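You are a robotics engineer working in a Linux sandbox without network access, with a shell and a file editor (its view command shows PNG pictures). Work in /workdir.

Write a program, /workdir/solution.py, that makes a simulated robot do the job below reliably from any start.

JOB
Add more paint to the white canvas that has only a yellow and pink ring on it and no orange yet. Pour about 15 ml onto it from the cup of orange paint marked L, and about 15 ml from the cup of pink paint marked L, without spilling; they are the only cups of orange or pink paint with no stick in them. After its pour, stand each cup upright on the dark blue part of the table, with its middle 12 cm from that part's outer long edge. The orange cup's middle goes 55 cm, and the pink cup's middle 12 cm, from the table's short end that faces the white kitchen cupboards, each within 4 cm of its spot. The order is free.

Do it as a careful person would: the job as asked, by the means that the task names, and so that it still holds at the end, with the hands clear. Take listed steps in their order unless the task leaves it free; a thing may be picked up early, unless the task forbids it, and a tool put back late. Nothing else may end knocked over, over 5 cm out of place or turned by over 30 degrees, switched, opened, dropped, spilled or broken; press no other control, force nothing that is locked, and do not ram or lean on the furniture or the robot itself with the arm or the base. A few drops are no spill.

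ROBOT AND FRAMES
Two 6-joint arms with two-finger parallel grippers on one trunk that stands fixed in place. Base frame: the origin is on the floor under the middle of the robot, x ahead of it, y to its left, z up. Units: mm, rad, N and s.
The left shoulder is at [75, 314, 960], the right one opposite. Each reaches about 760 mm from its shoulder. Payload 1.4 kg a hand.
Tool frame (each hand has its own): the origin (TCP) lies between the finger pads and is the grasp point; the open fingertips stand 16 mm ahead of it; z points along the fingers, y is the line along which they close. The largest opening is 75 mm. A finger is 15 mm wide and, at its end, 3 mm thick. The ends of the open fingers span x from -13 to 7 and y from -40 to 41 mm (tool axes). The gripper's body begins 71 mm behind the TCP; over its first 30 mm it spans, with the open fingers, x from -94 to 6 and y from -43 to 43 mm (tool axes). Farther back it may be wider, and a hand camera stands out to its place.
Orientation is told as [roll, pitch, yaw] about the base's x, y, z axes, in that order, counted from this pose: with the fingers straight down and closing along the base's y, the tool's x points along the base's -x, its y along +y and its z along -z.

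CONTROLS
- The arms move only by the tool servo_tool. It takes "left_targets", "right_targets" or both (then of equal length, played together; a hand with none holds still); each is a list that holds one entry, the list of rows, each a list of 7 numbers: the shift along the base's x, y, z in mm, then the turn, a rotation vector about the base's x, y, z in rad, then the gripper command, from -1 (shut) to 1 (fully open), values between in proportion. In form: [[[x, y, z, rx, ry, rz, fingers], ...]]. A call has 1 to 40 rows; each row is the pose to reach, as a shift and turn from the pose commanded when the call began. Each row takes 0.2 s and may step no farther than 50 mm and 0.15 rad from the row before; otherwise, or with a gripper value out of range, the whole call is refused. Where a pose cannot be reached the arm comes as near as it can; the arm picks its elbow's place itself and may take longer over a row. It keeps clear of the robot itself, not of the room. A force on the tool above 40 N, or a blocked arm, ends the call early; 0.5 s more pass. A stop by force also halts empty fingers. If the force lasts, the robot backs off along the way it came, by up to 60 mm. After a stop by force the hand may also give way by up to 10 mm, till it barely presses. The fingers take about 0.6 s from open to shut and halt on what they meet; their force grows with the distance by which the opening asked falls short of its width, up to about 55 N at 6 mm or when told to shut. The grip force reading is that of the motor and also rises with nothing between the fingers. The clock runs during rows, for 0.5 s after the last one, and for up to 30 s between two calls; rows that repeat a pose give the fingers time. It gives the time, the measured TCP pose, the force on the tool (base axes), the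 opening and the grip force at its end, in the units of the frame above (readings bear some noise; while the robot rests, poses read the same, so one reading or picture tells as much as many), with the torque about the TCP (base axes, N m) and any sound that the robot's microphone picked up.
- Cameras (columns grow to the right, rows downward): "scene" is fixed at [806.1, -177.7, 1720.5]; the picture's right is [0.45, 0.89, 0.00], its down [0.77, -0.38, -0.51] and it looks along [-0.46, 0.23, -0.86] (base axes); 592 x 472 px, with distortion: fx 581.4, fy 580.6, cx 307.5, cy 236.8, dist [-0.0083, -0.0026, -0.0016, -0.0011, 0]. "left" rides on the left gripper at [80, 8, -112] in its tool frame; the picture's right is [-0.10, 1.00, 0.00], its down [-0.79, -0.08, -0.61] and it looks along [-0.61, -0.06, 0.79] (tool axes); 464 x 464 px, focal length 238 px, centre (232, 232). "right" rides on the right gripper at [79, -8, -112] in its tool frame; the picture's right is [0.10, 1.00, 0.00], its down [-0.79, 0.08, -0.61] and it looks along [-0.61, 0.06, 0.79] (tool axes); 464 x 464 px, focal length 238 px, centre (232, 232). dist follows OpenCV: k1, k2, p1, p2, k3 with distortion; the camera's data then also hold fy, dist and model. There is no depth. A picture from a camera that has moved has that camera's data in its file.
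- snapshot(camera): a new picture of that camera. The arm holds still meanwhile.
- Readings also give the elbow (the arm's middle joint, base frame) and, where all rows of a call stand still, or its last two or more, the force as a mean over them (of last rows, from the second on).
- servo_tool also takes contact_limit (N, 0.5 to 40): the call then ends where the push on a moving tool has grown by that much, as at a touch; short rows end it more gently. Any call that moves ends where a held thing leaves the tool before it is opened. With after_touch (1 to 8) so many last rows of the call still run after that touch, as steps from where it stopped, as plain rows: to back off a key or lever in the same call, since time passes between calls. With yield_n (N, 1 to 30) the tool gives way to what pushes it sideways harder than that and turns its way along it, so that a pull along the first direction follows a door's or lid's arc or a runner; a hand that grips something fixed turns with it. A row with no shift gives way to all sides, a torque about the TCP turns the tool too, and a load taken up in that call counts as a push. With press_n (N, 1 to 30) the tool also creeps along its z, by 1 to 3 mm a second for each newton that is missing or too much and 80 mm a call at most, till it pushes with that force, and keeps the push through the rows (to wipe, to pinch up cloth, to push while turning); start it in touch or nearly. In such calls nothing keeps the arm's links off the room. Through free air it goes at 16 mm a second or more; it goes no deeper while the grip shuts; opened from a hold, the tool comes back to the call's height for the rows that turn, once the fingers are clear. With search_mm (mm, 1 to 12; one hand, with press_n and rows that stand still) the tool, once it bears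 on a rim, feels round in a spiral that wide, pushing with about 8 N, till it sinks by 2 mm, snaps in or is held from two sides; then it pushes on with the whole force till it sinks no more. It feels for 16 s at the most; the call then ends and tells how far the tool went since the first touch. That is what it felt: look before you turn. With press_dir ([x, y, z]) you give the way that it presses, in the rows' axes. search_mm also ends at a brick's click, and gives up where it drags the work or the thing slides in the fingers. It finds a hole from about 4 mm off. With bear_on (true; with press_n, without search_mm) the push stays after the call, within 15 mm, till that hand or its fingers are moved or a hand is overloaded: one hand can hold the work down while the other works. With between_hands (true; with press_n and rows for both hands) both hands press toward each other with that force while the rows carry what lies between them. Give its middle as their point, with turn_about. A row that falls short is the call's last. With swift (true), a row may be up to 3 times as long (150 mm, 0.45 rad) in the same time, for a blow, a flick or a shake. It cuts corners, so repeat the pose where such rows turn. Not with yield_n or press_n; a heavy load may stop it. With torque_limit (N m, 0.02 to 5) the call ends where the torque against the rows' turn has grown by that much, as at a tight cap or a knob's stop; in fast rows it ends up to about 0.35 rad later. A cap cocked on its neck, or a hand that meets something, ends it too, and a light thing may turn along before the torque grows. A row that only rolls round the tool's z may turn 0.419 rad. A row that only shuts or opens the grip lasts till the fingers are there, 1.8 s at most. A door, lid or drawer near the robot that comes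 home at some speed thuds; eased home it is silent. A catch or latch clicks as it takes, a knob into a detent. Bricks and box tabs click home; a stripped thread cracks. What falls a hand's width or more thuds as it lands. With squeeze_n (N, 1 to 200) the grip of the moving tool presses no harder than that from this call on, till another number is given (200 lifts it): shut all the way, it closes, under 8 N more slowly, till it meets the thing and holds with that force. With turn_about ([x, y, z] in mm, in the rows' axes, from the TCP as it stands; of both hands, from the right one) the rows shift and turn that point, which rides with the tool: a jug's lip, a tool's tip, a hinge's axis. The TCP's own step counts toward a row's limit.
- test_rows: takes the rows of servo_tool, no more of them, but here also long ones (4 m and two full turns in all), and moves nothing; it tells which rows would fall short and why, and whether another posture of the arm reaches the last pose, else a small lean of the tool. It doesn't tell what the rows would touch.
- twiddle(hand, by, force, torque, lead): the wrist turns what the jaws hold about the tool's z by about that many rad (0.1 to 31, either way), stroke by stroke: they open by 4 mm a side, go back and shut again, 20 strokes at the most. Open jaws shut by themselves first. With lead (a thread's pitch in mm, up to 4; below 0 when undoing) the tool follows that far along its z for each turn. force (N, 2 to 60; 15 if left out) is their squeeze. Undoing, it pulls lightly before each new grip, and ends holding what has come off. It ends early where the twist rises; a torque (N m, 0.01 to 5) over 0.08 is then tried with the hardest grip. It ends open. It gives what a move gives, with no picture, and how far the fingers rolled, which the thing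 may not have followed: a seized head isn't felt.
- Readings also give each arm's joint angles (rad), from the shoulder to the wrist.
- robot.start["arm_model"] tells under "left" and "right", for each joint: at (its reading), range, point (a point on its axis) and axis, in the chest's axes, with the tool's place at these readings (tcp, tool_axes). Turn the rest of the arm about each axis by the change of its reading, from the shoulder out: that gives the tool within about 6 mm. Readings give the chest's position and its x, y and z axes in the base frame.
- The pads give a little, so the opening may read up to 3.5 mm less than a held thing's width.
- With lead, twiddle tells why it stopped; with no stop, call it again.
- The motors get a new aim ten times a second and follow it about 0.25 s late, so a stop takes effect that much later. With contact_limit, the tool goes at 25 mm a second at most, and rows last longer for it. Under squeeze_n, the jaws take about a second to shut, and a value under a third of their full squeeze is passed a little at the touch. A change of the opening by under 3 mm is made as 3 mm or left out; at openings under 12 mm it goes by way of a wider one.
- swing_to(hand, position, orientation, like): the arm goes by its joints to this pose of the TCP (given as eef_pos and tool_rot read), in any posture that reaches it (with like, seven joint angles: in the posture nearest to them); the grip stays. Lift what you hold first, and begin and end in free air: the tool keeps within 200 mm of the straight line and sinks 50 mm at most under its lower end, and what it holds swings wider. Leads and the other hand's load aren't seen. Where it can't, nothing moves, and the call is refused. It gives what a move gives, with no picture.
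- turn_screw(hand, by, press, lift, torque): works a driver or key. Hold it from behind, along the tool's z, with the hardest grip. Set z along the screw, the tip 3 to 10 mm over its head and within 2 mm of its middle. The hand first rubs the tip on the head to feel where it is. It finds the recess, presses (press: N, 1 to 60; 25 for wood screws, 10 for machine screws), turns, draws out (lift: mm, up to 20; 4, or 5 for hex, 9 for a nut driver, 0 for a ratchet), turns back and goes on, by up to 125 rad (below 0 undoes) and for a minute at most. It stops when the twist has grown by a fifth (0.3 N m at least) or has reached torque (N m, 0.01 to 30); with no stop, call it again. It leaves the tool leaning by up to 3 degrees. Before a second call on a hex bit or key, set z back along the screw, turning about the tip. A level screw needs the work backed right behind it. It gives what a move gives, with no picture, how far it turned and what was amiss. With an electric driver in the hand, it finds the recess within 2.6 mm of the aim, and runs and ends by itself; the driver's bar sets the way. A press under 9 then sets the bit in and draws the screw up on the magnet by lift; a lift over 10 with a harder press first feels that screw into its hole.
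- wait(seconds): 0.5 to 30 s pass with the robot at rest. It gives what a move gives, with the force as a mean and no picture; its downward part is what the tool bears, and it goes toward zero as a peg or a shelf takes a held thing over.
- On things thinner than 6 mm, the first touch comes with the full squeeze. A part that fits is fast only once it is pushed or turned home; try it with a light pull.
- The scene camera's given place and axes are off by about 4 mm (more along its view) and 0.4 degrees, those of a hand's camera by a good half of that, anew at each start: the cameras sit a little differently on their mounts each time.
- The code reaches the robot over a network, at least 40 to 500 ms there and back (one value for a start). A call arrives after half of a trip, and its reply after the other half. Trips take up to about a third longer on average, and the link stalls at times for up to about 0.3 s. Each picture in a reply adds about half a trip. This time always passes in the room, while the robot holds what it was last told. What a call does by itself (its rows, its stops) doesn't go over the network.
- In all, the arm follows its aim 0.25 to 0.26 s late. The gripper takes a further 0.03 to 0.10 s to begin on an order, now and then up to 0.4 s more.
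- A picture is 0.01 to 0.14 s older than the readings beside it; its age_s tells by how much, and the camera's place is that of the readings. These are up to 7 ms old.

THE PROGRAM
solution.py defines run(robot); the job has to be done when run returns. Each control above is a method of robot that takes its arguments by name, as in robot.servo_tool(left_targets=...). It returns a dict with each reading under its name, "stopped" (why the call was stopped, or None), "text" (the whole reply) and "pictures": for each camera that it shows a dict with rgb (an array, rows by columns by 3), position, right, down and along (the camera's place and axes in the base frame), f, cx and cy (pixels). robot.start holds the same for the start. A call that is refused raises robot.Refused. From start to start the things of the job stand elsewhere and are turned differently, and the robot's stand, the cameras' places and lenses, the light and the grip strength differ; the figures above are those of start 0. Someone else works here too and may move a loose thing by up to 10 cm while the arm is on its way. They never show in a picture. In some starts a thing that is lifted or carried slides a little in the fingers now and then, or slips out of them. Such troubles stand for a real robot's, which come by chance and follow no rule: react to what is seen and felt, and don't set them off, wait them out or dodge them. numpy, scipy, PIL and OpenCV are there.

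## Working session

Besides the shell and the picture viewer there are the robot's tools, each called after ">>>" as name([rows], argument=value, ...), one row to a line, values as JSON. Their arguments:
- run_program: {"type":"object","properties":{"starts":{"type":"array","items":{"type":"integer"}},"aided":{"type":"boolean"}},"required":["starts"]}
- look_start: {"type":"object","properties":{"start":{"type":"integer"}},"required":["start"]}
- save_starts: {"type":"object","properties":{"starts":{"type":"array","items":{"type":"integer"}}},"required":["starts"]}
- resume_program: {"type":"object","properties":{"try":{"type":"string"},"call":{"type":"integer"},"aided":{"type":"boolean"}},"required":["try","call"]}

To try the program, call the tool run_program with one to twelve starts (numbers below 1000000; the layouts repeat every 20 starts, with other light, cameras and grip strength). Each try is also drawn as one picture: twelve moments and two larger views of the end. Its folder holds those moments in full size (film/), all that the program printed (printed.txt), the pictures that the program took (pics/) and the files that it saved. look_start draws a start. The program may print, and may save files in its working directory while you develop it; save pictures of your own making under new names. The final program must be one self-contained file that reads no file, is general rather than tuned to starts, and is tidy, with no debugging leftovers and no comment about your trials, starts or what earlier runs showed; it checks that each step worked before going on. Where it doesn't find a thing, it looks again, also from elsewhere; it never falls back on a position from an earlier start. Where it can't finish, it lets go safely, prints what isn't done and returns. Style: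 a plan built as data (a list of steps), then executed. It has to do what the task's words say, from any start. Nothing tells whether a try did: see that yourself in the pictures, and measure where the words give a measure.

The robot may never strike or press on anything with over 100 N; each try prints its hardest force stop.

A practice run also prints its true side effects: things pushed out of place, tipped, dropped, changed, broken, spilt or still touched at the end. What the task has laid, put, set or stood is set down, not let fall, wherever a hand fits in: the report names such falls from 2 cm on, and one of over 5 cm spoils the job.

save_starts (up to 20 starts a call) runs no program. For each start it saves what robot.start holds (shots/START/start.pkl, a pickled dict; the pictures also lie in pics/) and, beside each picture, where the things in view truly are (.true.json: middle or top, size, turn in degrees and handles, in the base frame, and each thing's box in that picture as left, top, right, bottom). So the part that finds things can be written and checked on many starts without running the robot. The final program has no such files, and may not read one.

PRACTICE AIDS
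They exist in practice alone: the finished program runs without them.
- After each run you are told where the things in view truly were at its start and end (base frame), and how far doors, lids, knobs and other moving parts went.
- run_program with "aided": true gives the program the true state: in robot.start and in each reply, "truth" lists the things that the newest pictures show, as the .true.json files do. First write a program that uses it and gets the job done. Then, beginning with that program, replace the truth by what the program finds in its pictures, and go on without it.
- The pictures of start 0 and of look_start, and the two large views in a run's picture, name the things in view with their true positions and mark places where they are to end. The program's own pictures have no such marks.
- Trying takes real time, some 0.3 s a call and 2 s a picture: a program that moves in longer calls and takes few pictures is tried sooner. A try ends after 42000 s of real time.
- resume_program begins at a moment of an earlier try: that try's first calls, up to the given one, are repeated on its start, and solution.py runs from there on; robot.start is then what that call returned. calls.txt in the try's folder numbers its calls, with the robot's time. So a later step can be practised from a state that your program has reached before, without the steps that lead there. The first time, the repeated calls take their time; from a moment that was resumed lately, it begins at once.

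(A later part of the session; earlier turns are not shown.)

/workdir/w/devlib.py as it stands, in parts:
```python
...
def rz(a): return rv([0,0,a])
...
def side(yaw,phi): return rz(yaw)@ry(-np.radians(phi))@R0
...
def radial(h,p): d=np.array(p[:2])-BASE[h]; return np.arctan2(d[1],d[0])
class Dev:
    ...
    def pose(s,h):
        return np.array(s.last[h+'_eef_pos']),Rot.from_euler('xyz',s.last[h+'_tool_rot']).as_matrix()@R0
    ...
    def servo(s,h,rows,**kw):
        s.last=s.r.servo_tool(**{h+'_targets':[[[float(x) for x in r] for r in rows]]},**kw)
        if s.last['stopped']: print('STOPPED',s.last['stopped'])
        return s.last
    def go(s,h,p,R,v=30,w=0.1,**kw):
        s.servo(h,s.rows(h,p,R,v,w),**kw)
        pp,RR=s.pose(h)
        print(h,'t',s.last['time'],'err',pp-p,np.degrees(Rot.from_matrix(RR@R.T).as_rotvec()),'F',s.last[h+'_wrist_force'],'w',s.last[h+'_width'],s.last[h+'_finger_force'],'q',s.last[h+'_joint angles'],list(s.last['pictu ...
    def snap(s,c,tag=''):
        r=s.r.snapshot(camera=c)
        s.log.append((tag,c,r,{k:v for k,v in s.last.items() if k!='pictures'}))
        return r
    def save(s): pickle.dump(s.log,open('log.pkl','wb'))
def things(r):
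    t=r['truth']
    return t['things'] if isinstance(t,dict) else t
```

>>> run_program(starts=[0], aided=true)

```text
start 0: the program ran to its end; ended at 17 s after 20 calls; force stops 0; side effects: none; picture: runs/003_start0/film.png
truly, at the start (base frame, mm): paint cup middle [477.0, 344.0, 835.0], turned -130.0 degrees; ring patterned canvas middle [435.0, 79.0, 809.0], turned -71.0 degrees; paint cup middle [500.0, -218.0, 835.0], turned 141.0 degrees; paint cup middle [722.0, -228.0, 837.0], turned -90.0 degrees; paint cup middle [728.0, -163.0, 837.0], turned -90.0 degrees; paint cup middle [720.0, -77.0, 837.0], turned -90.0 degrees; orange-tipped cup-a stirring stick middle [725.0, -61.0, 856.0], turned -108.0 degrees
truly, at the end (base frame, mm): paint cup middle [477.0, 344.0, 835.0], turned -130.0 degrees; ring patterned canvas middle [435.0, 79.0, 809.0], turned -71.0 degrees; pouring table top [746.0, 334.0, 800.0], turned -90.0 degrees; paint cup middle [500.0, -218.0, 835.0], turned 141.0 degrees; paint cup middle [722.0, -228.0, 837.0], turned -90.0 degrees; pink-tipped cup-a stirring stick middle [736.0, -225.0, 854.0], turned -168.0 degrees; paint cup middle [728.0, -163.0, 837.0], turned -90.0 degrees; yellow-tipped cup-a stirring stick middle [735.0, -148.0, 856.0], turned -114.0 degrees; paint cup middle [721.0, 303.0, 837.0], turned -90.0 degrees; pink-tipped cup-g stirring stick middle [708.0, 239.0, 854.0], turned -12.0 degrees; orange-tipped cup-g stirring stick middle [734.0, 373.0, 856.0], turned 99.0 degrees; paint cup middle [731.0, 389.0, 837.0], turned -90.0 degrees; paint cup middle [720.0, -77.0, 837.0], turned -90.0 degrees; paint cup middle [723.0, 236.0, 837.0], turned -90.0 degrees; orange-tipped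 cup-a stirring stick middle [725.0, -61.0, 856.0], turned -108.0 degrees; paint cup middle [728.0, 491.0, 837.0], turned -90.0 degrees
 0.0 q [0.12, 0.763, 0.0, 0.826, 1.534, 1.576, 0.007] []
dict_keys(['stopped', 'text', 'taken', 'truth', 'pictures']) taken
right t 4.6 err [-0.1 -0.9 -5.6] [ 0.006  1.127 -0.263] F [4.8, 0.4, 1.3] w 75.0 0.0 q [0.182, 0.463, 0.0, 1.347, 0.915, 1.569, 0.003] []
right t 6.5 err [ 0.4  1.4 -0.6] [-0.228 -0.18   0.137] F [3.8, 0.1, 0.3] w 75.0 0.0 q [0.188, 0.168, 0.0, 2.087, 0.012, 1.574, -0.002] []
right t 7.6 err [0.5 0.9 9.2] [ 0.093 -1.285 -0.02 ] F [-1.0, -0.1, 2.4] w 75.0 0.0 q [0.187, 0.195, 0.0, 2.15, -0.099, 1.574, 0.0] []
left t 9.1 err [-0.9 -1.7 -6.6] [-0.574  0.629  0.001] F [0.0, 0.3, -2.4] w 75.0 0.1 q [-0.759, 0.443, 0.0, 1.354, 1.342, 1.581, -0.757] []
time: 9.1
left_eef_pos: [294.6, 567.0, 961.8]
left_tool_rot: [0.009, 0.007, 0.002]
left_wrist_force: [0.0, 0.3, -2.4]
left_ft_torque: [0.02, -0.05, 0.0]
left_width: 75.0
left_finger_force: 0.1
left_joint angles: [-0.759, 0.443, 0.0, 1.354, 1.342, 1.581, -0.757]
left_elbow: [157.0, 392.0, 1198.0]
right_eef_pos: [500.4, -217.1, 906.0]
right_tool_rot: [-0.004, -0.895, 0.187]
right_wrist_force: [-0.3, 0.1, 1.9]
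right_ft_torque: [-0.04, 0.06, -0.03]
right_width: 75.0
right_finger_force: 0.0
right_joint angles: [0.187, 0.195, 0.0, 2.15, -0.099, 1.574, 0.0]
right_elbow: [130.0, -287.0, 1219.0]
left joints allow a turn about the tool's z of: [1.222, -2.967]
chest position: [-0.1, -0.1, 959.9]
chest axes: [[1.0, 0.0, 0.0], [0.0, 1.0, 0.0], [0.0, 0.0, 1.0]]
dict_keys(['stopped', 'text', 'time', 'left_eef_pos', 'left_tool_rot', 'left_wrist_force', 'left_ft_torque', 'left_width', 'left_finger_force', 'left_joint angles', 'left_elbow', 'right_eef_pos', 'right_tool_rot', 'right_wrist_force', 'right_ft_torque', 'right_width', 'right_finger_force', 'right_joint angles', 'right_elbow', "left joints allow a turn about the tool's z of", 'chest position', 'chest axes', 'truth', 'pictures'])
left t 11.7 err [-19.545  26.151   7.1  ] [ 0.756 -1.25  -0.802] F [-12.1, -0.3, -3.7] w 75.0 0.1 q [-0.162, 0.78, 0.0, 0.808, 1.531, 1.58, -0.072] []
dict_keys(['stopped', 'text', 'taken', 'truth', 'pictures']) taken
left t 13.5 err [ 1.7 -0.9 -5.6] [-0.137  1.272  0.279] F [5.8, 1.0, 1.7] w 75.0 0.1 q [-0.103, 0.358, 0.0, 1.494, 0.876, 1.573, 0.007] []
left t 15.4 err [ 0.2 -1.2  1.9] [-0.222 -0.332  0.086] F [4.5, 2.1, -0.1] w 75.0 0.0 q [-0.103, 0.058, 0.0, 2.203, 0.003, 1.571, 0.005] []
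left t 16.6 err [0.4 0.3 8.7] [ 0.01  -1.113  0.146] F [1.6, 0.2, 2.3] w 75.0 0.1 q [-0.106, 0.096, 0.0, 2.265, -0.113, 1.569, 0.002] []
```

```bash
cd /workdir; ls runs/003_start0 runs/003_start0/pics; head -c 1500 runs/003_start0/printed.txt | tail -c 300; cat runs/003_start0/calls.txt | head -8; cat > w/mont.py <<'EOF'
import sys,cv2,numpy as np
def mont(ims,out,cols=4,size=None,labels=None):
    if size is None: size=(max(i.shape[1] for i in ims),max(i.shape[0] for i in ims))
    L=[]
    for k,i in enumerate(ims):
        s=min(size[0]/i.shape[1],size[1]/i.shape[0])
        j=cv2.resize(i,None,fx=s,fy=s,interpolation=cv2.INTER_CUBIC if s>1 else cv2.INTER_AREA)
        c=np.zeros((size[1],size[0],3),np.uint8); c[:j.shape[0],:j.shape[1]]=j[:size[1],:size[0]]
        if labels is not None: cv2.putText(c,str(labels[k]),(3,14),0,0.5,(0,255,0),1,cv2.LINE_AA)
        L.append(c)
    while len(L)%cols: L.append(np.zeros_like(L[0]))
    cv2.imwrite(out,np.vstack([np.hstack(L[i:i+cols]) for i in range(0,len(L),cols)]))
def img(e): return np.ascontiguousarray(e[2]['pictures'][e[1]]['rgb'][:,:,::-1])
EOF
cd w; python3 -c "
from mont import *; import pickle
L=pickle.load(open('../runs/003_start0/log.pkl','rb'))
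L=[e for e in L if e[1]!='scene']
mont([img(e) for e in L],'a.png',4,(400,400),[e[0] for e in L])
"
```

```text
runs/003_start0:
calls.txt
film
film.png
log.pkl
pics
printed.txt
solution.py

runs/003_start0/pics:
000_left.json
000_left.png
000_right.json
000_right.png
000_scene.json
000_scene.png
003_right.json
003_right.png
005_right.json
005_right.png
008_right.json
008_right.png
009_scene.json
009_scene.png
011_right.json
011_right.png
015_left.json
015_left.png
017_left.json
017_left.png
019_left.json
019_left.png
020_scene.json
020_scene.png
022_left.json
022_left.png
4]
left_tool_rot: [0.019, -0.004, 0.002]
left_wrist_force: [-0.2, 0.3, 0.6]
left_ft_torque: [0.03, -0.03, -0.03]
left_width: 75.0
left_finger_force: 0.0
left_joint angles: [-0.761, 0.475, 0.0, 1.602, 1.049, 1.581, -0.759]
left_elbow: [162.2, 397.0, 1194.9]
right_eef_pos: [394.5, -301.1, 958.5]
right1 1.4 s servo_tool
2 2.7 s servo_tool
3 2.8 s snapshot
4 4.6 s servo_tool
5 4.7 s snapshot
6 6.5 s servo_tool
7 6.5 s snapshot
8 6.6 s snapshot
```

View /workdir/w/a.png

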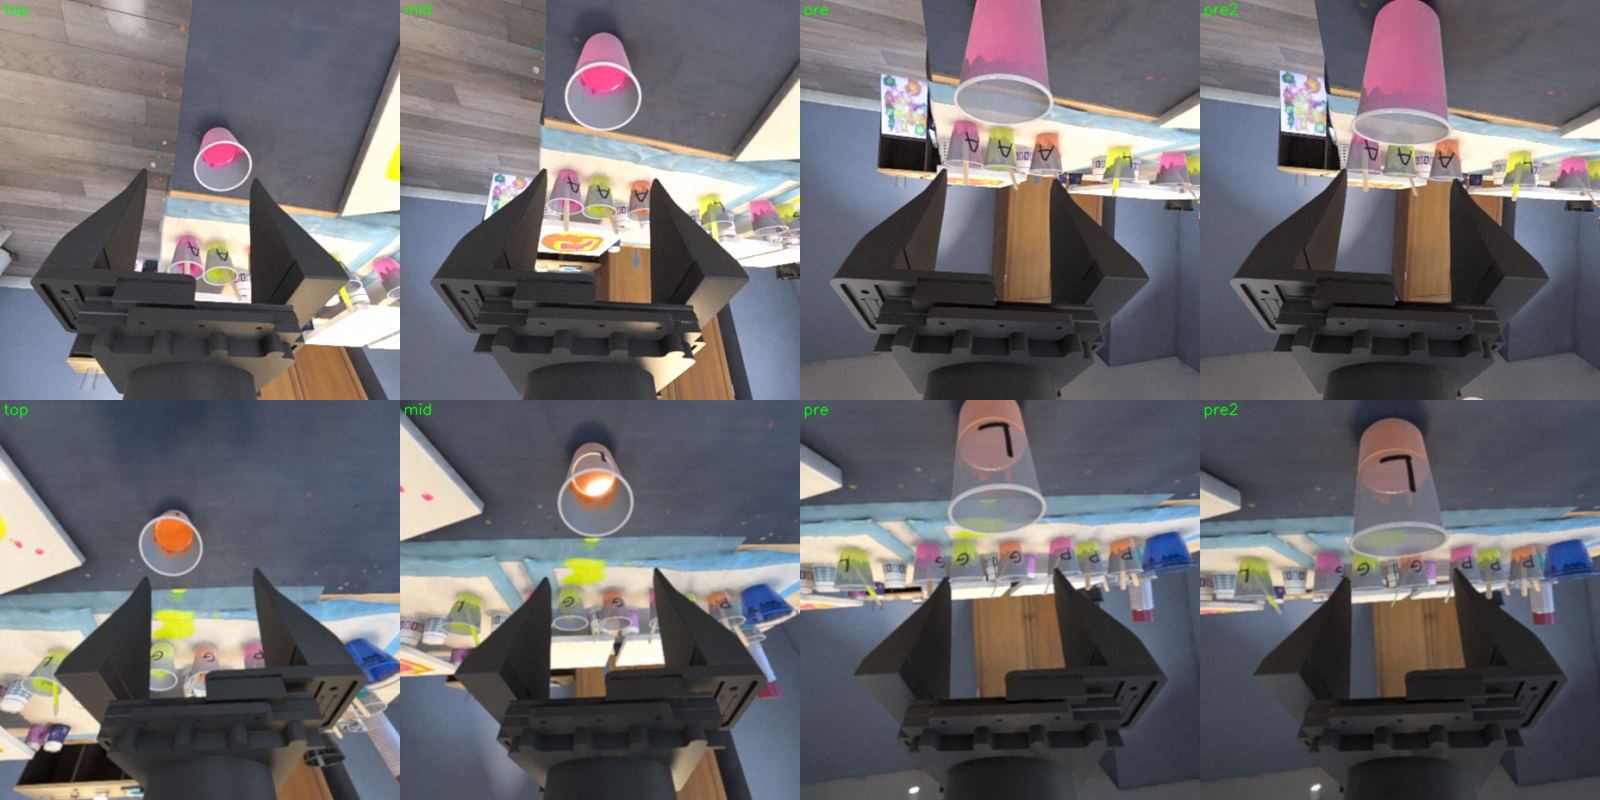

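```bash
cd /workdir; cat > w/vis.py <<'EOF'
import numpy as np, cv2
from scipy.optimize import least_squares
from scipy.ndimage import map_coordinates
RIM_R=30.2
def unit(v): return np.asarray(v,float)/np.linalg.norm(v)
class View:
    def __init__(s,pic):
        s.rgb=np.asarray(pic['rgb'],np.float32); s.pos=np.array(pic['position'],float)
        A=np.array([pic['right'],pic['down'],pic['along']],float); u,_,vt=np.linalg.svd(A); s.A=u@vt
        s.f=np.array([pic['f'],pic.get('fy',pic['f'])],float); s.c=np.array([pic['cx'],pic['cy']],float)-0.5
        s.dist=np.array(pic.get('dist',np.zeros(5)),float)
        s.white=s.rgb.min(2)
    def project(s,P):
        q=(np.asarray(P,float)-s.pos)@s.A.T; z=np.maximum(q[...,2],1e-3); x=q[...,0]/z; y=q[...,1]/z
        k1,k2,p1,p2,k3=s.dist; r2=np.minimum(x*x+y*y,4); g=1+r2*(k1+r2*(k2+r2*k3))
        return np.stack([x*g+2*p1*x*y+p2*(r2+2*x*x),y*g+p1*(r2+2*y*y)+2*p2*x*y],-1)*s.f+s.c
    def sample(s,im,uv,fill=np.nan):
        return map_coordinates(im,[uv[...,1],uv[...,0]],order=1,cval=fill)
    def scale(s,P): return s.f[0]/((np.asarray(P)-s.pos)@s.A[2])
def frame(n):
    n=unit(n); a=unit(np.cross([0,1,0] if abs(n[1])<0.9 else [1,0,0],n)); return a,np.cross(n,a),n
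def circle(c,n,r,k=72):
    a,b,_=frame(n); t=np.arange(k)*2*np.pi/k
    return np.asarray(c)[...,None,:]+r*(np.cos(t)[:,None]*a+np.sin(t)[:,None]*b)
def normals(uv):
    t=np.roll(uv,-1,-2)-np.roll(uv,1,-2); t/=np.linalg.norm(t,axis=-1,keepdims=True)+1e-9
    return np.stack([t[...,1],-t[...,0]],-1)
def ridge(V,uv,nn,w):
    m=V.sample(V.white,uv); a=V.sample(V.white,uv+w*nn); b=V.sample(V.white,uv-w*nn)
    return np.nan_to_num((m-np.maximum(a,b)*0.7-np.minimum(a,b)*0.3)/(m+25))
def rim_scores(V,C,n,k=40):
    uv=V.project(circle(C,n,RIM_R,k)); w=max(2.0,2.4*float(np.median(V.scale(C))))
    return np.clip(ridge(V,uv,normals(uv),w),0,0.15).mean(-1)/0.15
def search_rim(V,c,n,span,depth):
    d=unit(c-V.pos); a,b,_=frame(d); st=max(1.2/V.scale(c),1.0)
    g=np.arange(-span,span+.1,st); dist=np.linalg.norm(c-V.pos)
    best=(-1,None)
    for z in np.arange(-depth,depth+.1,dist*st/RIM_R*0.8) if depth else [0]:
        C=(c+z*d+g[:,None,None]*a+g[None,:,None]*b).reshape(-1,3)
        sc=rim_scores(V,C,n); i=sc.argmax()
        if sc[i]>best[0]: best=(sc[i],C[i])
    return best
def rim_points(V,c,n,reach):
    uv=V.project(circle(c,n,RIM_R,120)); nn=normals(uv); w=max(2.0,2.4*V.scale(c))
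    o=np.arange(-reach,reach+.01,0.25)
    P=uv[:,None]+o[None,:,None]*nn[:,None]
    r=ridge(V,P,nn[:,None],w); i=r.argmax(1); pk=r.max(1)
    wt=np.clip(r-0.5*pk[:,None],0,None)*(np.abs(o[None]-o[i][:,None])<w)
    off=(wt*o).sum(1)/(wt.sum(1)+1e-9)
    ok=(pk>0.04)&(i>0)&(i<len(o)-1)
    return uv+off[:,None]*nn,nn,ok
def fit_rim(V,c,n,tilt=0.0):
    c=np.array(c,float); n=unit(n); n0=n
    for reach in (4,3,2.5):
        P,nn,ok=rim_points(V,c,n,reach); a,b,_=frame(n)
        if ok.sum()<12: return c,n,0,9
        def res(x):
            m=unit(n+x[3]*a+x[4]*b)
            t=np.arange(120)*2*np.pi/120; aa=unit(a-m*(a@m)); bb=np.cross(m,aa)
            uv=V.project(c+x[:3]+RIM_R*(np.cos(t)[:,None]*aa+np.sin(t)[:,None]*bb))
            return np.r_[((uv-P)*nn).sum(1)[ok],(m-n0)*(0.3/max(tilt,1e-4))]
        r=least_squares(res,np.zeros(5),loss='soft_l1',f_scale=0.3,x_scale=[1,1,1,.02,.02])
        c=c+r.x[:3]; n=unit(n+r.x[3]*a+r.x[4]*b)
    e=np.abs(r.fun[:-3])
    return c,n,(e<0.8).sum()/120,np.median(e)
EOF
cat > w/t2.py <<'EOF'
from vis import *; from mont import *; import pickle,time
np.set_printoptions(precision=2,suppress=True,linewidth=160)
L=pickle.load(open('../runs/003_start0/log.pkl','rb'))
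out=[]
for e in L:
    if e[1]=='scene': continue
    V=View(e[2]['pictures'][e[1]]); c=np.array([500,-218,869.] if e[1]=='right' else [477,344,869.]); n=np.array([0,0,1.])
    t=time.time(); sc,c1=search_rim(V,c,n,22,16)
    c2,n2,q,m=fit_rim(V,c1,n,0.1)
    print(e[0],e[1],round(sc,2),c1-c,c2-c,np.degrees(n2[:2]),round(q,2),round(m,2),'dist',np.linalg.norm(c2-V.pos).round(1),np.linalg.norm(c-V.pos).round(1),round(time.time()-t,2))
    im=cv2.resize(img(e),None,fx=4,fy=4,interpolation=cv2.INTER_CUBIC)
    for p in (V.project(circle(c2,n2,RIM_R))+.5)*4-.5: cv2.circle(im,tuple(np.round(p).astype(int)),1,(0,255,0),-1)
    u,v=(V.project(c2-[0,0,20])*4).astype(int); v=max(v,290)
    out.append(im[v-290:v+290,u-290:u+290])
mont([out[i] for i in (0,1,3,4,5,7)],'a.png',3,(500,500))
EOF
cd w; python3 t2.py
```

```text
top right 1.0 [-9.49 -2.37 12.86] [-9.01 -2.36 11.72] [0.92 1.15] 1.0 0.04 dist 227.5 242.2 0.07
mid right 1.0 [-7.72 -2.53  7.3 ] [-8.16 -2.64  8.49] [0.76 1.45] 1.0 0.05 dist 188.4 200.3 0.13
pre right 0.91 [-7.65 -2.58  1.58] [-8.1  -2.11  1.63] [0.11 1.36] 0.97 0.15 dist 144.3 152.5 0.14
pre2 right 0.76 [-5.15 -0.97 -1.41] [-8.05 -1.82  0.17] [0.46 1.19] 0.78 0.27 dist 136.5 144.4 0.15
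top left 1.0 [-2.8  -1.31  9.46] [-3.02 -0.95 10.61] [-1.87  1.69] 1.0 0.04 dist 213.3 224.0 0.07
mid left 1.0 [-3.87 -1.33 10.42] [-3.01 -1.62  9.9 ] [-1.81  1.07] 1.0 0.04 dist 188.8 198.5 0.12
pre left 0.71 [-8.99  0.37  8.87] [-5.93  0.08  7.76] [-2.57 -0.48] 0.68 0.32 dist 144.4 153.1 0.14
pre2 left 0.83 [-14.05   1.21   8.78] [-11.04   1.48   7.7 ] [-1.24 -0.81] 0.8 0.21 dist 131.5 144.3 0.16
```

View /workdir/w/a.png

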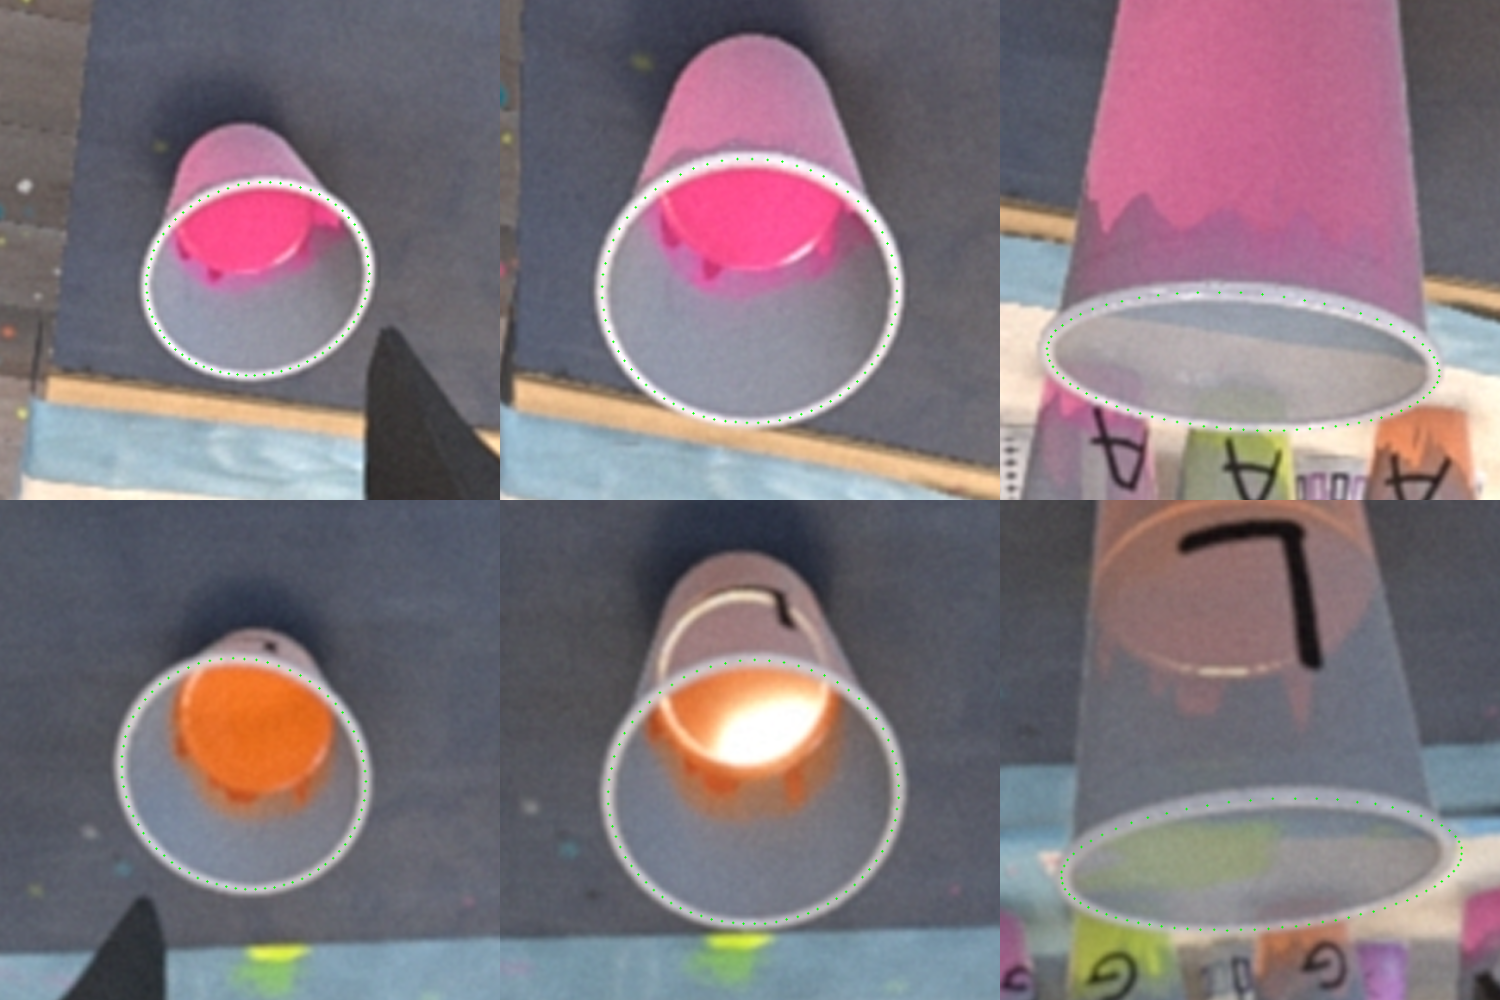

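```bash
cd /workdir/w; cat > t3.py <<'EOF'
from vis import *; from mont import *; import pickle,time,json
np.set_printoptions(precision=2,suppress=True,linewidth=160)
R=[];E=[]
for s in range(20):
    d=pickle.load(open(f'../shots/{s}/start.pkl','rb'))
    t=json.load(open(f'../shots/{s}/pics/000_scene.true.json'))['things']
    V=View(d['pictures']['scene'])
    for x in [x for x in t if x['name']=='paint cup'][:2]:
        c=np.array(x['centre'])+[0,0,34]; n=np.array([0,0,1.])
        sc,c1=search_rim(V,c,n,22,0)
        c2,n2,q,m=fit_rim(V,c1,n,0.0)
        k=np.linalg.norm(c-V.pos)/np.linalg.norm(c2-V.pos)
        c3=V.pos+(c2-V.pos)*(c[2]-V.pos[2])/(c2[2]-V.pos[2])
        R.append(k*RIM_R); E.append(c3-c)
        if q<0.9: print(s,round(sc,2),q,m,k*RIM_R,c3-c)
print(np.array(R),np.median(R)); E=np.array(E); print(E.mean(0),E.std(0),np.abs(E).max(0))
EOF
python3 t3.py
```

```text
10 0.59 0.8833333333333333 0.08836872490620343 31.623175700033745 [6.48 8.06 0.  ]
[31.89 31.77 31.58 31.58 31.56 31.52 31.85 32.11 31.66 31.65 31.73 31.8  31.94 31.93 31.64 31.97 31.72 31.92 31.86 31.87 31.62 32.36 31.7  31.64 32.05 32.03
 31.81 31.98 31.6  31.66 31.48 31.76 31.73 31.8  31.5  31.63 31.78 31.86 31.61 31.79] 31.76374744031759
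[0.59 1.42 0.  ] [4.49 5.73 0.  ] [ 9.21 17.15  0.  ]
```

```bash
cd /workdir; sed -i 's/^RIM_R=30.2/RIM_R=31.75/' w/vis.py; cat > w/e2.py <<'EOF'
def pour_pose(hold,lip,beta,th):
    c,a,l=hold; th=np.radians(th)
    aw=np.array([np.sin(th)*np.cos(beta),np.sin(th)*np.sin(beta),np.cos(th)]); lw=np.array([np.cos(th)*np.cos(beta),np.cos(th)*np.sin(beta),-np.sin(th)])
    R=np.array([lw,np.cross(aw,lw),aw]).T@np.array([l,np.cross(a,l),a])
    return np.array(lip)+[0,0,max(0,70*np.cos(th)-9*np.sin(th))]-R@(c+31*l),R
def grasp(D,h,c,phi,sq,depth=18):
    up=np.array([0,0,1.]); y=radial(h,c); f=rz(y)@[1,0,0]
    p,R=D.pose(h); D.go(h,p+[0,0,60],R)
    D.go(h,c+[0,0,80],side(y,30)); V=View(D.snap(h,'mid')['pictures'][h])
    sc,c1=search_rim(V,c,up,22,16); c1,n,q,m=fit_rim(V,c1,up,0.1); print('rim',c1,n,q,m)
    D.go(h,c1-f*20+[0,0,45],side(y,phi)); V=View(D.snap(h,'pre')['pictures'][h])
    c1,n,q,m=fit_rim(V,search_rim(V,c1,n,6,6)[1],n,0.1); print('rim',c1,n,q,m)
    D.go(h,c1-f*35-up*depth,side(y,phi),v=15)
    D.go(h,c1-up*depth,side(y,phi),v=10); D.snap(h,'at')
    p,R=D.pose(h); ct=R.T@(c1-p); at=R.T@n; print('hold',ct,at)
    D.grip[h]=-1; r=D.servo(h,[[0]*6+[-1]]*3,squeeze_n=sq); print(r[h+'_width'],r[h+'_finger_force'],r['time'],r[h+'_wrist_force']); D.snap(h,'shut')
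    D.go(h,p+[0,0,60],R,v=10); D.snap(h,'lift'); D.snap('scene','lift')
    return ct,at
def run(robot):
    D=Dev(robot)
    T=things(robot.start)
    cups=[np.array(t['centre'])+[0,0,34] for t in T if t['name']=='paint cup'][:2]
    can=[np.array(t['centre']) for t in T if 'ring' in t['name']][0]
    cups={'left':max(cups,key=lambda c:c[1]),'right':min(cups,key=lambda c:c[1])}
    h,o='right','left'
    D.go(o,can+[-40,170,150],side(-1.2,20))
    ct,at=grasp(D,h,cups[h],45,10)
    ft=unit(np.cross([0,1,0],at)); ft*=np.sign(ft[2]); lt=np.cross(at,ft)
    psi=np.radians(45); l=ft*np.cos(psi)+lt*np.sin(psi)
    beta=radial(h,can)+np.radians(80); lip=np.array([can[0],can[1],819+30.])
    D.go(h,*pour_pose((ct,at,l),lip+[0,0,20],beta,0),v=20)
    for th in (25,45,55,60,64,68,72,76,80,84):
        D.go(h,*pour_pose((ct,at,l),lip,beta,th),v=10,w=0.05)
        D.snap(h,th); D.snap(o,th)
        r=robot.wait(seconds=3); D.snap(o,f'{th}+3')
        print([t for t in things(r) if abs(t.get('centre',[0,0])[0]-can[0])<90])
    D.snap('scene','end')
    D.go(h,*pour_pose((ct,at,l),lip,beta,45),v=10,w=0.08); D.go(h,*pour_pose((ct,at,l),lip+[0,0,20],beta,0),v=10,w=0.08)
    D.snap(h,'up'); D.snap(o,'up'); robot.wait(seconds=10); D.snap(o,'up+10')
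    D.save()
EOF
cat w/devlib.py w/vis.py w/e2.py > solution.py
```

```text
(no output)
```

>>> run_program(starts=[0], aided=true)

```text
start 0: the program ran to its end; ended at 88 s after 72 calls; force stops 0; side effects: cup L pink is still touched; picture: runs/004_start0/film.png
truly, at the start (base frame, mm): paint cup middle [477.0, 344.0, 835.0], turned -130.0 degrees; ring patterned canvas middle [435.0, 79.0, 809.0], turned -71.0 degrees; paint cup middle [500.0, -218.0, 835.0], turned 141.0 degrees; paint cup middle [722.0, -228.0, 837.0], turned -90.0 degrees; paint cup middle [728.0, -163.0, 837.0], turned -90.0 degrees; paint cup middle [720.0, -77.0, 837.0], turned -90.0 degrees; orange-tipped cup-a stirring stick middle [725.0, -61.0, 856.0], turned -108.0 degrees
truly, at the end (base frame, mm): paint cup middle [477.0, 344.0, 835.0], turned -130.0 degrees; ring patterned canvas middle [435.0, 79.0, 809.0], turned -71.0 degrees; paint cup middle [451.0, 58.0, 907.0], turned -151.0 degrees; paint cup middle [732.0, 100.0, 837.0], turned -90.0 degrees; orange-tipped cup-a stirring stick middle [725.0, -61.0, 856.0], turned -108.0 degrees; yellow-tipped cup-l stirring stick middle [744.0, 108.0, 854.0], turned -147.0 degrees; paint cup middle [720.0, -77.0, 837.0], turned -90.0 degrees; pink-tipped cup-g stirring stick middle [708.0, 239.0, 854.0], turned -12.0 degrees; paint cup middle [723.0, 236.0, 837.0], turned -90.0 degrees; paint cup middle [721.0, 303.0, 837.0], turned -90.0 degrees; paint cup middle [728.0, -163.0, 837.0], turned -90.0 degrees; orange-tipped cup-g stirring stick middle [734.0, 373.0, 856.0], turned 99.0 degrees; paint cup middle [731.0, 389.0, 837.0], turned -90.0 degrees; paper cup middle [822.0, 134.0, 831.0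], turned -85.0 degrees; paint cup middle [722.0, -228.0, 837.0], turned -90.0 degrees; paper cup middle [814.0, 209.0, 831.0], turned -75.0 degrees
229, 0.689, 1.991, -0.843] []
[{'name': 'paint cup', 'centre': [477.0, 344.0, 835.0], 'size': [62.0, 61.0, 70.0], 'yaw': -130.0, 'tilt': 0, 'foot_top_z': [800.0, 870.0]}, {'name': 'ring patterned canvas', 'centre': [435.0, 79.0, 809.0], 'size': [203.0, 254.0, 17.0], 'yaw': -71.0, 'tilt': 0, 'foot_top_z': [800.0, 819.0]}, {'name': 'paint cup', 'centre': [460.0, 48.0, 881.0], 'size': [62.0, 61.0, 70.0], 'yaw': -145.0, 'tilt': 52, 'foot_top_z': [831.0, 930.0]}]
right t 59.6 err [ 4.649 -4.504 11.493] [16.886 12.239  0.259] F [-1.1, -3.4, 0.1] w 50.8 7.8 q [0.916, 0.777, 0.0, 1.229, 0.689, 1.991, -0.843] []
[{'name': 'paint cup', 'centre': [477.0, 344.0, 835.0], 'size': [62.0, 61.0, 70.0], 'yaw': -130.0, 'tilt': 0, 'foot_top_z': [800.0, 870.0]}, {'name': 'ring patterned canvas', 'centre': [435.0, 79.0, 809.0], 'size': [203.0, 254.0, 17.0], 'yaw': -71.0, 'tilt': 0, 'foot_top_z': [800.0, 819.0]}, {'name': 'paint cup', 'centre': [460.0, 48.0, 881.0], 'size': [62.0, 61.0, 70.0], 'yaw': -145.0, 'tilt': 52, 'foot_top_z': [831.0, 930.0]}]
right t 64.5 err [ 5.655 -5.966 14.503] [20.145 14.558  0.251] F [-1.8, -2.3, -0.9] w 50.8 7.9 q [0.916, 0.778, 0.0, 1.229, 0.689, 1.993, -0.843] []
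[{'name': 'paint cup', 'centre': [477.0, 344.0, 835.0], 'size': [62.0, 61.0, 70.0], 'yaw': -130.0, 'tilt': 0, 'foot_top_z': [800.0, 870.0]}, {'name': 'ring patterned canvas', 'centre': [435.0, 79.0, 809.0], 'size': [203.0, 254.0, 17.0], 'yaw': -71.0, 'tilt': 0, 'foot_top_z': [800.0, 819.0]}, {'name': 'paint cup', 'centre': [460.0, 49.0, 880.0], 'size': [62.0, 61.0, 70.0], 'yaw': -145.0, 'tilt': 52, 'foot_top_z': [831.0, 930.0]}]
right t 69.3 err [ 6.831 -7.526 16.133] [23.291 16.866  0.229] F [-1.1, -2.7, 0.2] w 50.8 7.8 q [0.916, 0.778, 0.0, 1.229, 0.689, 1.993, -0.843] []
[{'name': 'paint cup', 'centre': [477.0, 344.0, 835.0], 'size': [62.0, 61.0, 70.0], 'yaw': -130.0, 'tilt': 0, 'foot_top_z': [800.0, 870.0]}, {'name': 'ring patterned canvas', 'centre': [435.0, 79.0, 809.0], 'size': [203.0, 254.0, 17.0], 'yaw': -71.0, 'tilt': 0, 'foot_top_z': [800.0, 819.0]}, {'name': 'paint cup', 'centre': [459.0, 49.0, 880.0], 'size': [62.0, 61.0, 70.0], 'yaw': -145.0, 'tilt': 52, 'foot_top_z': [831.0, 930.0]}]
right t 74.6 err [-0.834 -0.779 -8.587] [-1.795 -0.206  0.06 ] F [3.7, 4.8, -0.2] w 50.8 8.2 q [0.867, 0.735, 0.0, 1.269, 0.674, 1.841, -0.815] []
right t 77.6 err [ 1.096 -0.451  0.022] [-0.139  0.628 -0.795] F [5.2, 3.5, 0.5] w 50.8 8.0 q [0.606, 0.618, 0.0, 1.384, 0.527, 1.026, -0.595] []
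```

```bash
cd /workdir; grep -v "^\[{" runs/004_start0/printed.txt | cut -c1-175; cd w; python3 -c "
from mont import *; import pickle
L=pickle.load(open('../runs/004_start0/log.pkl','rb'))
S=[e for e in L if (e[1]=='right' and e[0] in('pre','at','shut','lift',55,84)) or (e[1]=='left' and e[0] in(55,'84+3'))]
mont([img(e) for e in S],'a.png',4,(400,400),[e[0] for e in S])
"
```

```text
left t 3.4 err [-0.8  3.1  1. ] [ 0.312 -0.629  0.598] F [-4.1, 0.0, -1.7] w 75.0 0.0 q [0.105, 0.168, 0.0, 1.707, 1.089, 1.271, -1.059] []
right t 4.5 err [ 0.8 -0.3 -5.2] [-0.004  0.802 -0.057] F [0.1, 0.5, -2.2] w 75.0 0.0 q [0.0, 0.445, 0.0, 1.443, 1.269, 1.578, -0.005] []
right t 6.5 err [ 1.  -1.5  1. ] [-0.006  0.034 -0.129] F [5.0, 0.7, 0.7] w 75.0 0.1 q [0.182, 0.37, 0.0, 1.545, 0.703, 1.571, 0.0] []
rim [ 497.78  -219.187  869.006] [0.01  0.026 1.   ] 1.0 0.043334854689107805
right t 8.1 err [ 0.381 -0.249  0.494] [ 0.017 -0.09  -0.129] F [5.1, 0.9, 0.0] w 75.0 0.1 q [0.182, 0.143, 0.0, 2.101, 0.112, 1.573, 0.0] []
rim [ 497.841 -218.254  867.505] [0.008 0.022 1.   ] 0.9166666666666666 0.14625064023671885
right t 10.0 err [-0.834  0.266  6.895] [ 0.071 -1.246 -0.006] F [0.4, -0.8, 3.0] w 75.0 0.1 q [0.187, 0.209, 0.0, 2.309, -0.182, 1.573, 0.0] []
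right t 11.5 err [-2.941  0.054 -1.505] [-0.081 -0.225  0.036] F [-4.0, -1.0, 0.8] w 75.0 0.0 q [0.187, 0.34, 0.0, 2.157, -0.145, 1.574, 0.0] []
hold [-15.871  -0.635 -11.697] [-0.718  0.018 -0.696]
51.0 8.7 14.9 [-3.0, -1.6, 0.9]
right t 17.2 err [ -2.5  -0.7 -11.3] [-0.155  1.487  0.006] F [0.6, 0.7, -2.4] w 50.8 8.2 q [0.185, 0.236, 0.0, 2.053, 0.089, 1.571, 0.0] []
right t 20.9 err [ 3.596 -0.951 10.222] [ 1.099 -0.185 -0.453] F [-5.5, -4.6, -1.7] w 50.8 8.1 q [0.599, 0.599, 0.0, 1.386, 0.522, 1.011, -0.599] []
right t 23.7 err [-0.729  1.121  1.853] [0.48  0.192 0.064] F [-3.1, -3.9, -2.0] w 50.8 8.3 q [0.742, 0.639, 0.0, 1.337, 0.614, 1.452, -0.74] []
right t 29.9 err [-0.534 -0.979  0.013] [0.337 0.427 0.136] F [-1.3, -3.4, -0.9] w 50.8 8.5 q [0.855, 0.707, 0.0, 1.278, 0.67, 1.806, -0.812] []
right t 35.4 err [ 0.486  0.699 -1.844] [-0.232  0.175  0.124] F [-5.6, -8.7, -0.3] w 50.8 8.3 q [0.915, 0.777, 0.0, 1.23, 0.689, 1.991, -0.843] []
right t 40.2 err [1.125 0.114 0.983] [3.854 2.957 0.172] F [-2.9, -4.5, 0.1] w 50.8 8.0 q [0.915, 0.775, 0.0, 1.23, 0.689, 1.991, -0.843] []
right t 45.1 err [ 1.802 -0.783  3.335] [7.115 5.273 0.166] F [-1.0, -3.2, -0.8] w 50.8 8.0 q [0.916, 0.777, 0.0, 1.23, 0.689, 1.991, -0.843] []
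right t 50.0 err [ 2.668 -1.806  5.895] [10.376  7.59   0.159] F [-2.4, -2.6, 0.9] w 50.8 7.9 q [0.916, 0.777, 0.0, 1.229, 0.689, 1.991, -0.843] []
right t 54.8 err [ 3.518 -3.048  8.553] [13.637  9.906  0.152] F [-2.3, -3.4, -0.1] w 50.8 8.1 q [0.916, 0.777, 0.0, 1.229, 0.689, 1.991, -0.843] []
right t 59.6 err [ 4.649 -4.504 11.493] [16.886 12.239  0.259] F [-1.1, -3.4, 0.1] w 50.8 7.8 q [0.916, 0.777, 0.0, 1.229, 0.689, 1.991, -0.843] []
right t 64.5 err [ 5.655 -5.966 14.503] [20.145 14.558  0.251] F [-1.8, -2.3, -0.9] w 50.8 7.9 q [0.916, 0.778, 0.0, 1.229, 0.689, 1.993, -0.843] []
right t 69.3 err [ 6.831 -7.526 16.133] [23.291 16.866  0.229] F [-1.1, -2.7, 0.2] w 50.8 7.8 q [0.916, 0.778, 0.0, 1.229, 0.689, 1.993, -0.843] []
right t 74.6 err [-0.834 -0.779 -8.587] [-1.795 -0.206  0.06 ] F [3.7, 4.8, -0.2] w 50.8 8.2 q [0.867, 0.735, 0.0, 1.269, 0.674, 1.841, -0.815] []
right t 77.6 err [ 1.096 -0.451  0.022] [-0.139  0.628 -0.795] F [5.2, 3.5, 0.5] w 50.8 8.0 q [0.606, 0.618, 0.0, 1.384, 0.527, 1.026, -0.595] []
```

View /workdir/w/a.png

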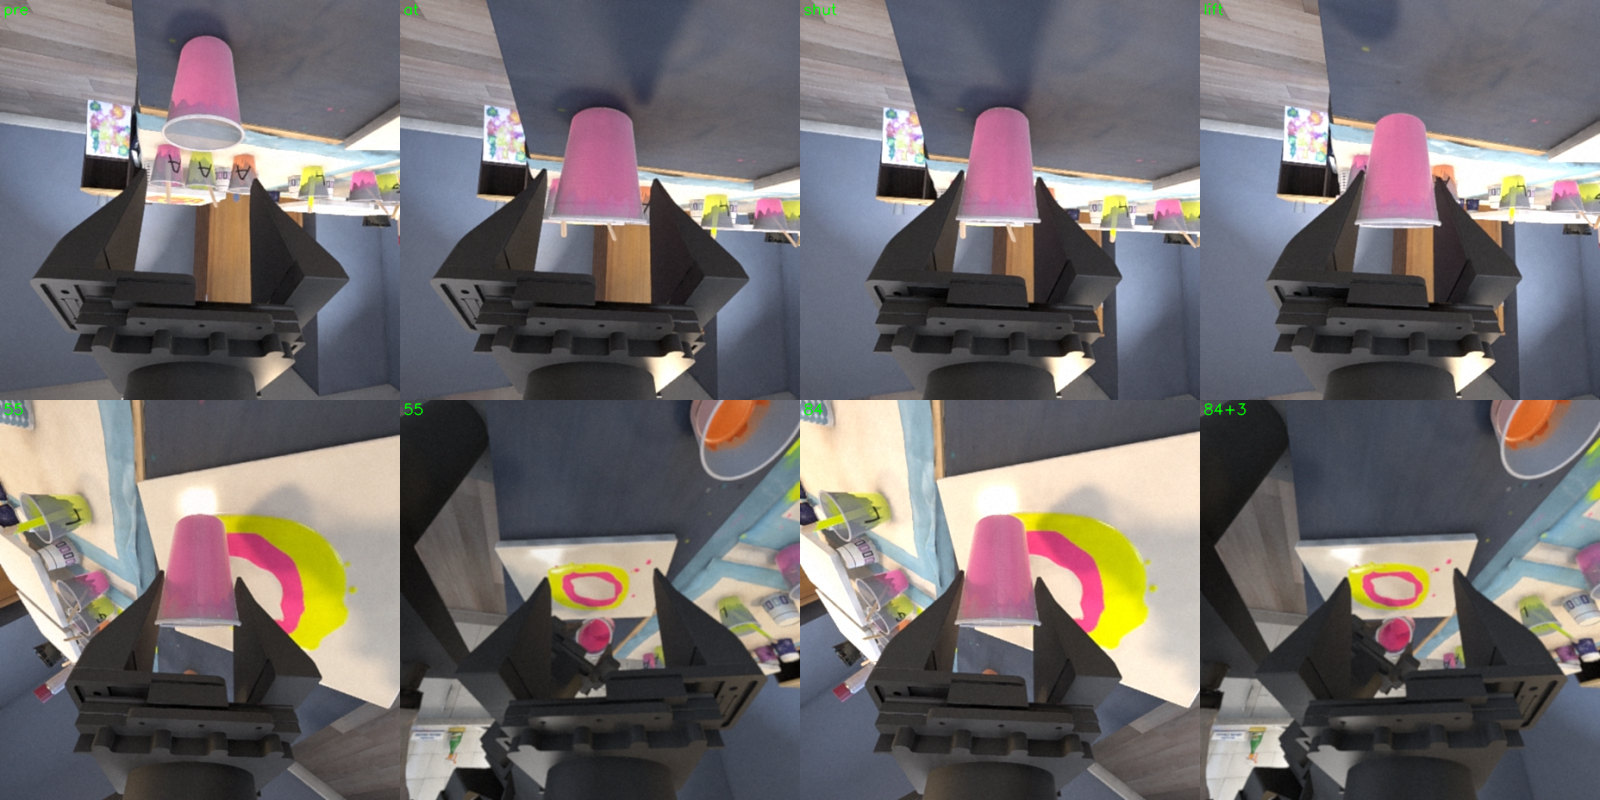

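```bash
cd /workdir; python3 - <<'EOF'
s=open('w/devlib.py').read()
s=s.replace("print(h,'t',s.last['time'],'err',pp-p,np.degrees(Rot.from_matrix(RR@R.T).as_rotvec()),'F',s.last[h+'_wrist_force'],'w',s.last[h+'_width'],s.last[h+'_finger_force'],'q',s.last[h+'_joint angles'],list(s.last['pictures']))",
"print(h[0],s.last['time'],(pp-p).round(1),np.degrees(Rot.from_matrix(RR@R.T).as_rotvec()).round(1),'w',s.last[h+'_width'],np.round(s.last[h+'_joint angles'],2)[[0,1,3,4,5,6]])")
s+='''
def near(r,p):
    c=[t for t in things(r) if t['name']=='paint cup']
    if not c: return None
    t=min(c,key=lambda t:np.linalg.norm(np.array(t['centre'])-p))
    return t
'''
open('w/devlib.py','w').write(s)
s=open('w/e2.py').read()
s=s.replace("D.go(o,can+[-40,170,150],side(-1.2,20))","D.go(o,can+[-60,330,150],side(-1.2,30))")
s=s.replace("(25,45,55,60,64,68,72,76,80,84)","(25,50,60,64,68,72,76,80,84)")
s=s.replace("D.snap(h,th); D.snap(o,th)","D.snap(h,th)")
s=s.replace("D.snap(o,f'{th}+3')","D.snap(h,f'{th}+3'); D.snap(o,f'{th}+3'); D.snap('scene',th)")
s=s.replace("print([t for t in things(r) if abs(t.get('centre',[0,0])[0]-can[0])<90])","t=near(r,lip); print(th,t['centre'],t['tilt'],set(t)-{'name','centre','size','yaw','tilt','foot_top_z'},r.get('sound'))")
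s=s.replace("D.snap(h,'up'); D.snap(o,'up'); robot.wait(seconds=10); D.snap(o,'up+10')","p,R=D.pose(h); D.go(h,p+[0,-130,60],R); D.snap(h,'up'); D.snap('scene','up'); robot.wait(seconds=10); D.snap('scene','up+10')")
open('w/e2.py','w').write(s)
EOF
cat w/devlib.py w/vis.py w/e2.py > solution.py
```

```text
(no output)
```

>>> run_program(starts=[0], aided=true)

```text
start 0: the program ran to its end; ended at 89 s after 77 calls; force stops 0; side effects: cup L pink is still touched; picture: runs/005_start0/film.png
truly, at the start (base frame, mm): paint cup middle [477.0, 344.0, 835.0], turned -130.0 degrees; ring patterned canvas middle [435.0, 79.0, 809.0], turned -71.0 degrees; paint cup middle [500.0, -218.0, 835.0], turned 141.0 degrees; paint cup middle [722.0, -228.0, 837.0], turned -90.0 degrees; paint cup middle [728.0, -163.0, 837.0], turned -90.0 degrees; paint cup middle [720.0, -77.0, 837.0], turned -90.0 degrees; orange-tipped cup-a stirring stick middle [725.0, -61.0, 856.0], turned -108.0 degrees
truly, at the end (base frame, mm): paint cup middle [477.0, 344.0, 835.0], turned -130.0 degrees; ring patterned canvas middle [435.0, 79.0, 809.0], turned -71.0 degrees; pouring table top [746.0, 334.0, 800.0], turned -90.0 degrees; paint cup middle [455.0, -69.0, 973.0], turned -153.0 degrees; orange-tipped cup-a stirring stick middle [725.0, -61.0, 856.0], turned -108.0 degrees; paint cup middle [720.0, -77.0, 837.0], turned -90.0 degrees; paint cup middle [728.0, -163.0, 837.0], turned -90.0 degrees; paint cup middle [722.0, -228.0, 837.0], turned -90.0 degrees; paint cup middle [732.0, 100.0, 837.0], turned -90.0 degrees; yellow-tipped cup-l stirring stick middle [744.0, 108.0, 854.0], turned -147.0 degrees; orange-tipped cup-g stirring stick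 middle [734.0, 373.0, 856.0], turned 99.0 degrees; paint cup middle [731.0, 389.0, 837.0], turned -90.0 degrees; paint cup middle [721.0, 303.0, 837.0], turned -90.0 degrees; paint cup middle [728.0, 491.0, 837.0], turned -90.0 degrees; pink-tipped cup-g stirring stick middle [708.0, 239.0, 854.0], turned -12.0 degrees; paint cup middle [723.0, 236.0, 837.0], turned -90.0 degrees
l 3.6 [-2.2  1.9 -3.7] [0.1 0.6 0.5] w 75.0 [-0.47  0.26  1.63  1.31  1.06 -1.68]
r 4.7 [ 0.6 -0.2 -4.7] [-0.   0.8 -0.1] w 75.0 [ 0.    0.44  1.44  1.27  1.58 -0.  ]
r 6.7 [ 1.4 -2.1  1.5] [ 0.1  0.1 -0. ] w 75.0 [ 0.18  0.37  1.54  0.7   1.57 -0.  ]
rim [ 497.689 -218.997  868.982] [0.011 0.026 1.   ] 1.0 0.04193326549788028
r 8.3 [-0.   1.  -0.3] [-0.  -0.2  0.1] w 75.0 [0.19 0.14 2.11 0.1  1.57 0.  ]
rim [ 498.05  -218.206  867.373] [0.008 0.022 1.   ] 0.9416666666666667 0.110243415343426
r 10.2 [-0.6  0.5  6.9] [ 0.1 -1.1 -0. ] w 75.0 [ 0.19  0.21  2.31 -0.18  1.57  0.  ]
r 11.7 [-1.6 -0.6 -1.6] [-0.   0.1 -0.1] w 75.0 [ 0.18  0.35  2.15 -0.14  1.57  0.  ]
hold [-15.033   0.284 -12.652] [-0.713  0.02  -0.7  ]
50.8 9.3 15.2 [-2.7, 0.4, 2.1]
r 17.2 [ -3.1   0.3 -11.3] [-0.2  1.5  0. ] w 50.8 [0.19 0.24 2.04 0.1  1.57 0.  ]
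r 21.0 [ 2.7 -1.   9.3] [ 0.7 -0.3 -0.4] w 50.4 [ 0.6   0.61  1.37  0.54  1.02 -0.6 ]
r 23.6 [0.2 1.5 2.9] [0.9 0.4 0.5] w 50.4 [ 0.74  0.65  1.31  0.63  1.44 -0.74]
25 [458.0, 54.0, 898.0] 22 set() None
r 30.3 [ 0.5 -1.6 -1.7] [-0.2  0.1 -0.2] w 50.4 [ 0.88  0.75  1.24  0.69  1.91 -0.82]
50 [459.0, 50.0, 886.0] 47 set() None
r 35.8 [-0.7  1.4 -0.4] [ 0.3  0.1 -0.2] w 50.4 [ 0.94  0.82  1.19  0.71  2.08 -0.84]
60 [458.0, 53.0, 882.0] 56 set() None
r 40.9 [-0.1 -0.4  0.9] [0.1 0.3 0.1] w 50.4 [ 0.96  0.84  1.18  0.72  2.14 -0.86]
64 [458.0, 52.0, 881.0] 60 set() None
r 46.1 [1.6 2.5 1.2] [ 0.1 -0.3  0.3] w 50.4 [ 0.98  0.88  1.16  0.71  2.22 -0.88]
68 [459.0, 55.0, 878.0] 65 set() None
r 51.2 [-1.  -1.5 -1.9] [-0.3  0.1 -0. ] w 50.4 [ 1.    0.91  1.15  0.72  2.28 -0.88]
72 [456.0, 54.0, 873.0] 67 set() None
r 56.3 [-0.3  0.5 -0.3] [ 0.2  0.3 -0.3] w 50.4 [ 1.01  0.95  1.11  0.74  2.35 -0.88]
76 [456.0, 56.0, 871.0] 71 set() None
r 61.5 [ 0.3 -1.7 -0.9] [-0.2  0.1  0.1] w 50.4 [ 1.02  0.98  1.11  0.73  2.42 -0.9 ]
80 [456.0, 55.0, 867.0] 75 set() None
r 66.6 [0.5 1.8 0.8] [ 0.6 -0.2 -0.1] w 50.4 [ 1.04  1.02  1.07  0.74  2.48 -0.9 ]
84 [456.0, 59.0, 868.0] 79 set() None
r 73.4 [-2.2 -0.5 -8.7] [-2.2 -0.3  0.6] w 50.4 [ 0.87  0.74  1.25  0.68  1.85 -0.82]
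r 76.4 [0.9 0.1 0.9] [-0.   0.6 -0.9] w 50.4 [ 0.61  0.62  1.37  0.54  1.03 -0.59]
r 78.1 [ 0.7  0.  -3.7] [-0.   0.6 -0.4] w 50.4 [ 0.34  0.4   1.45  0.84  0.89 -0.86]
```

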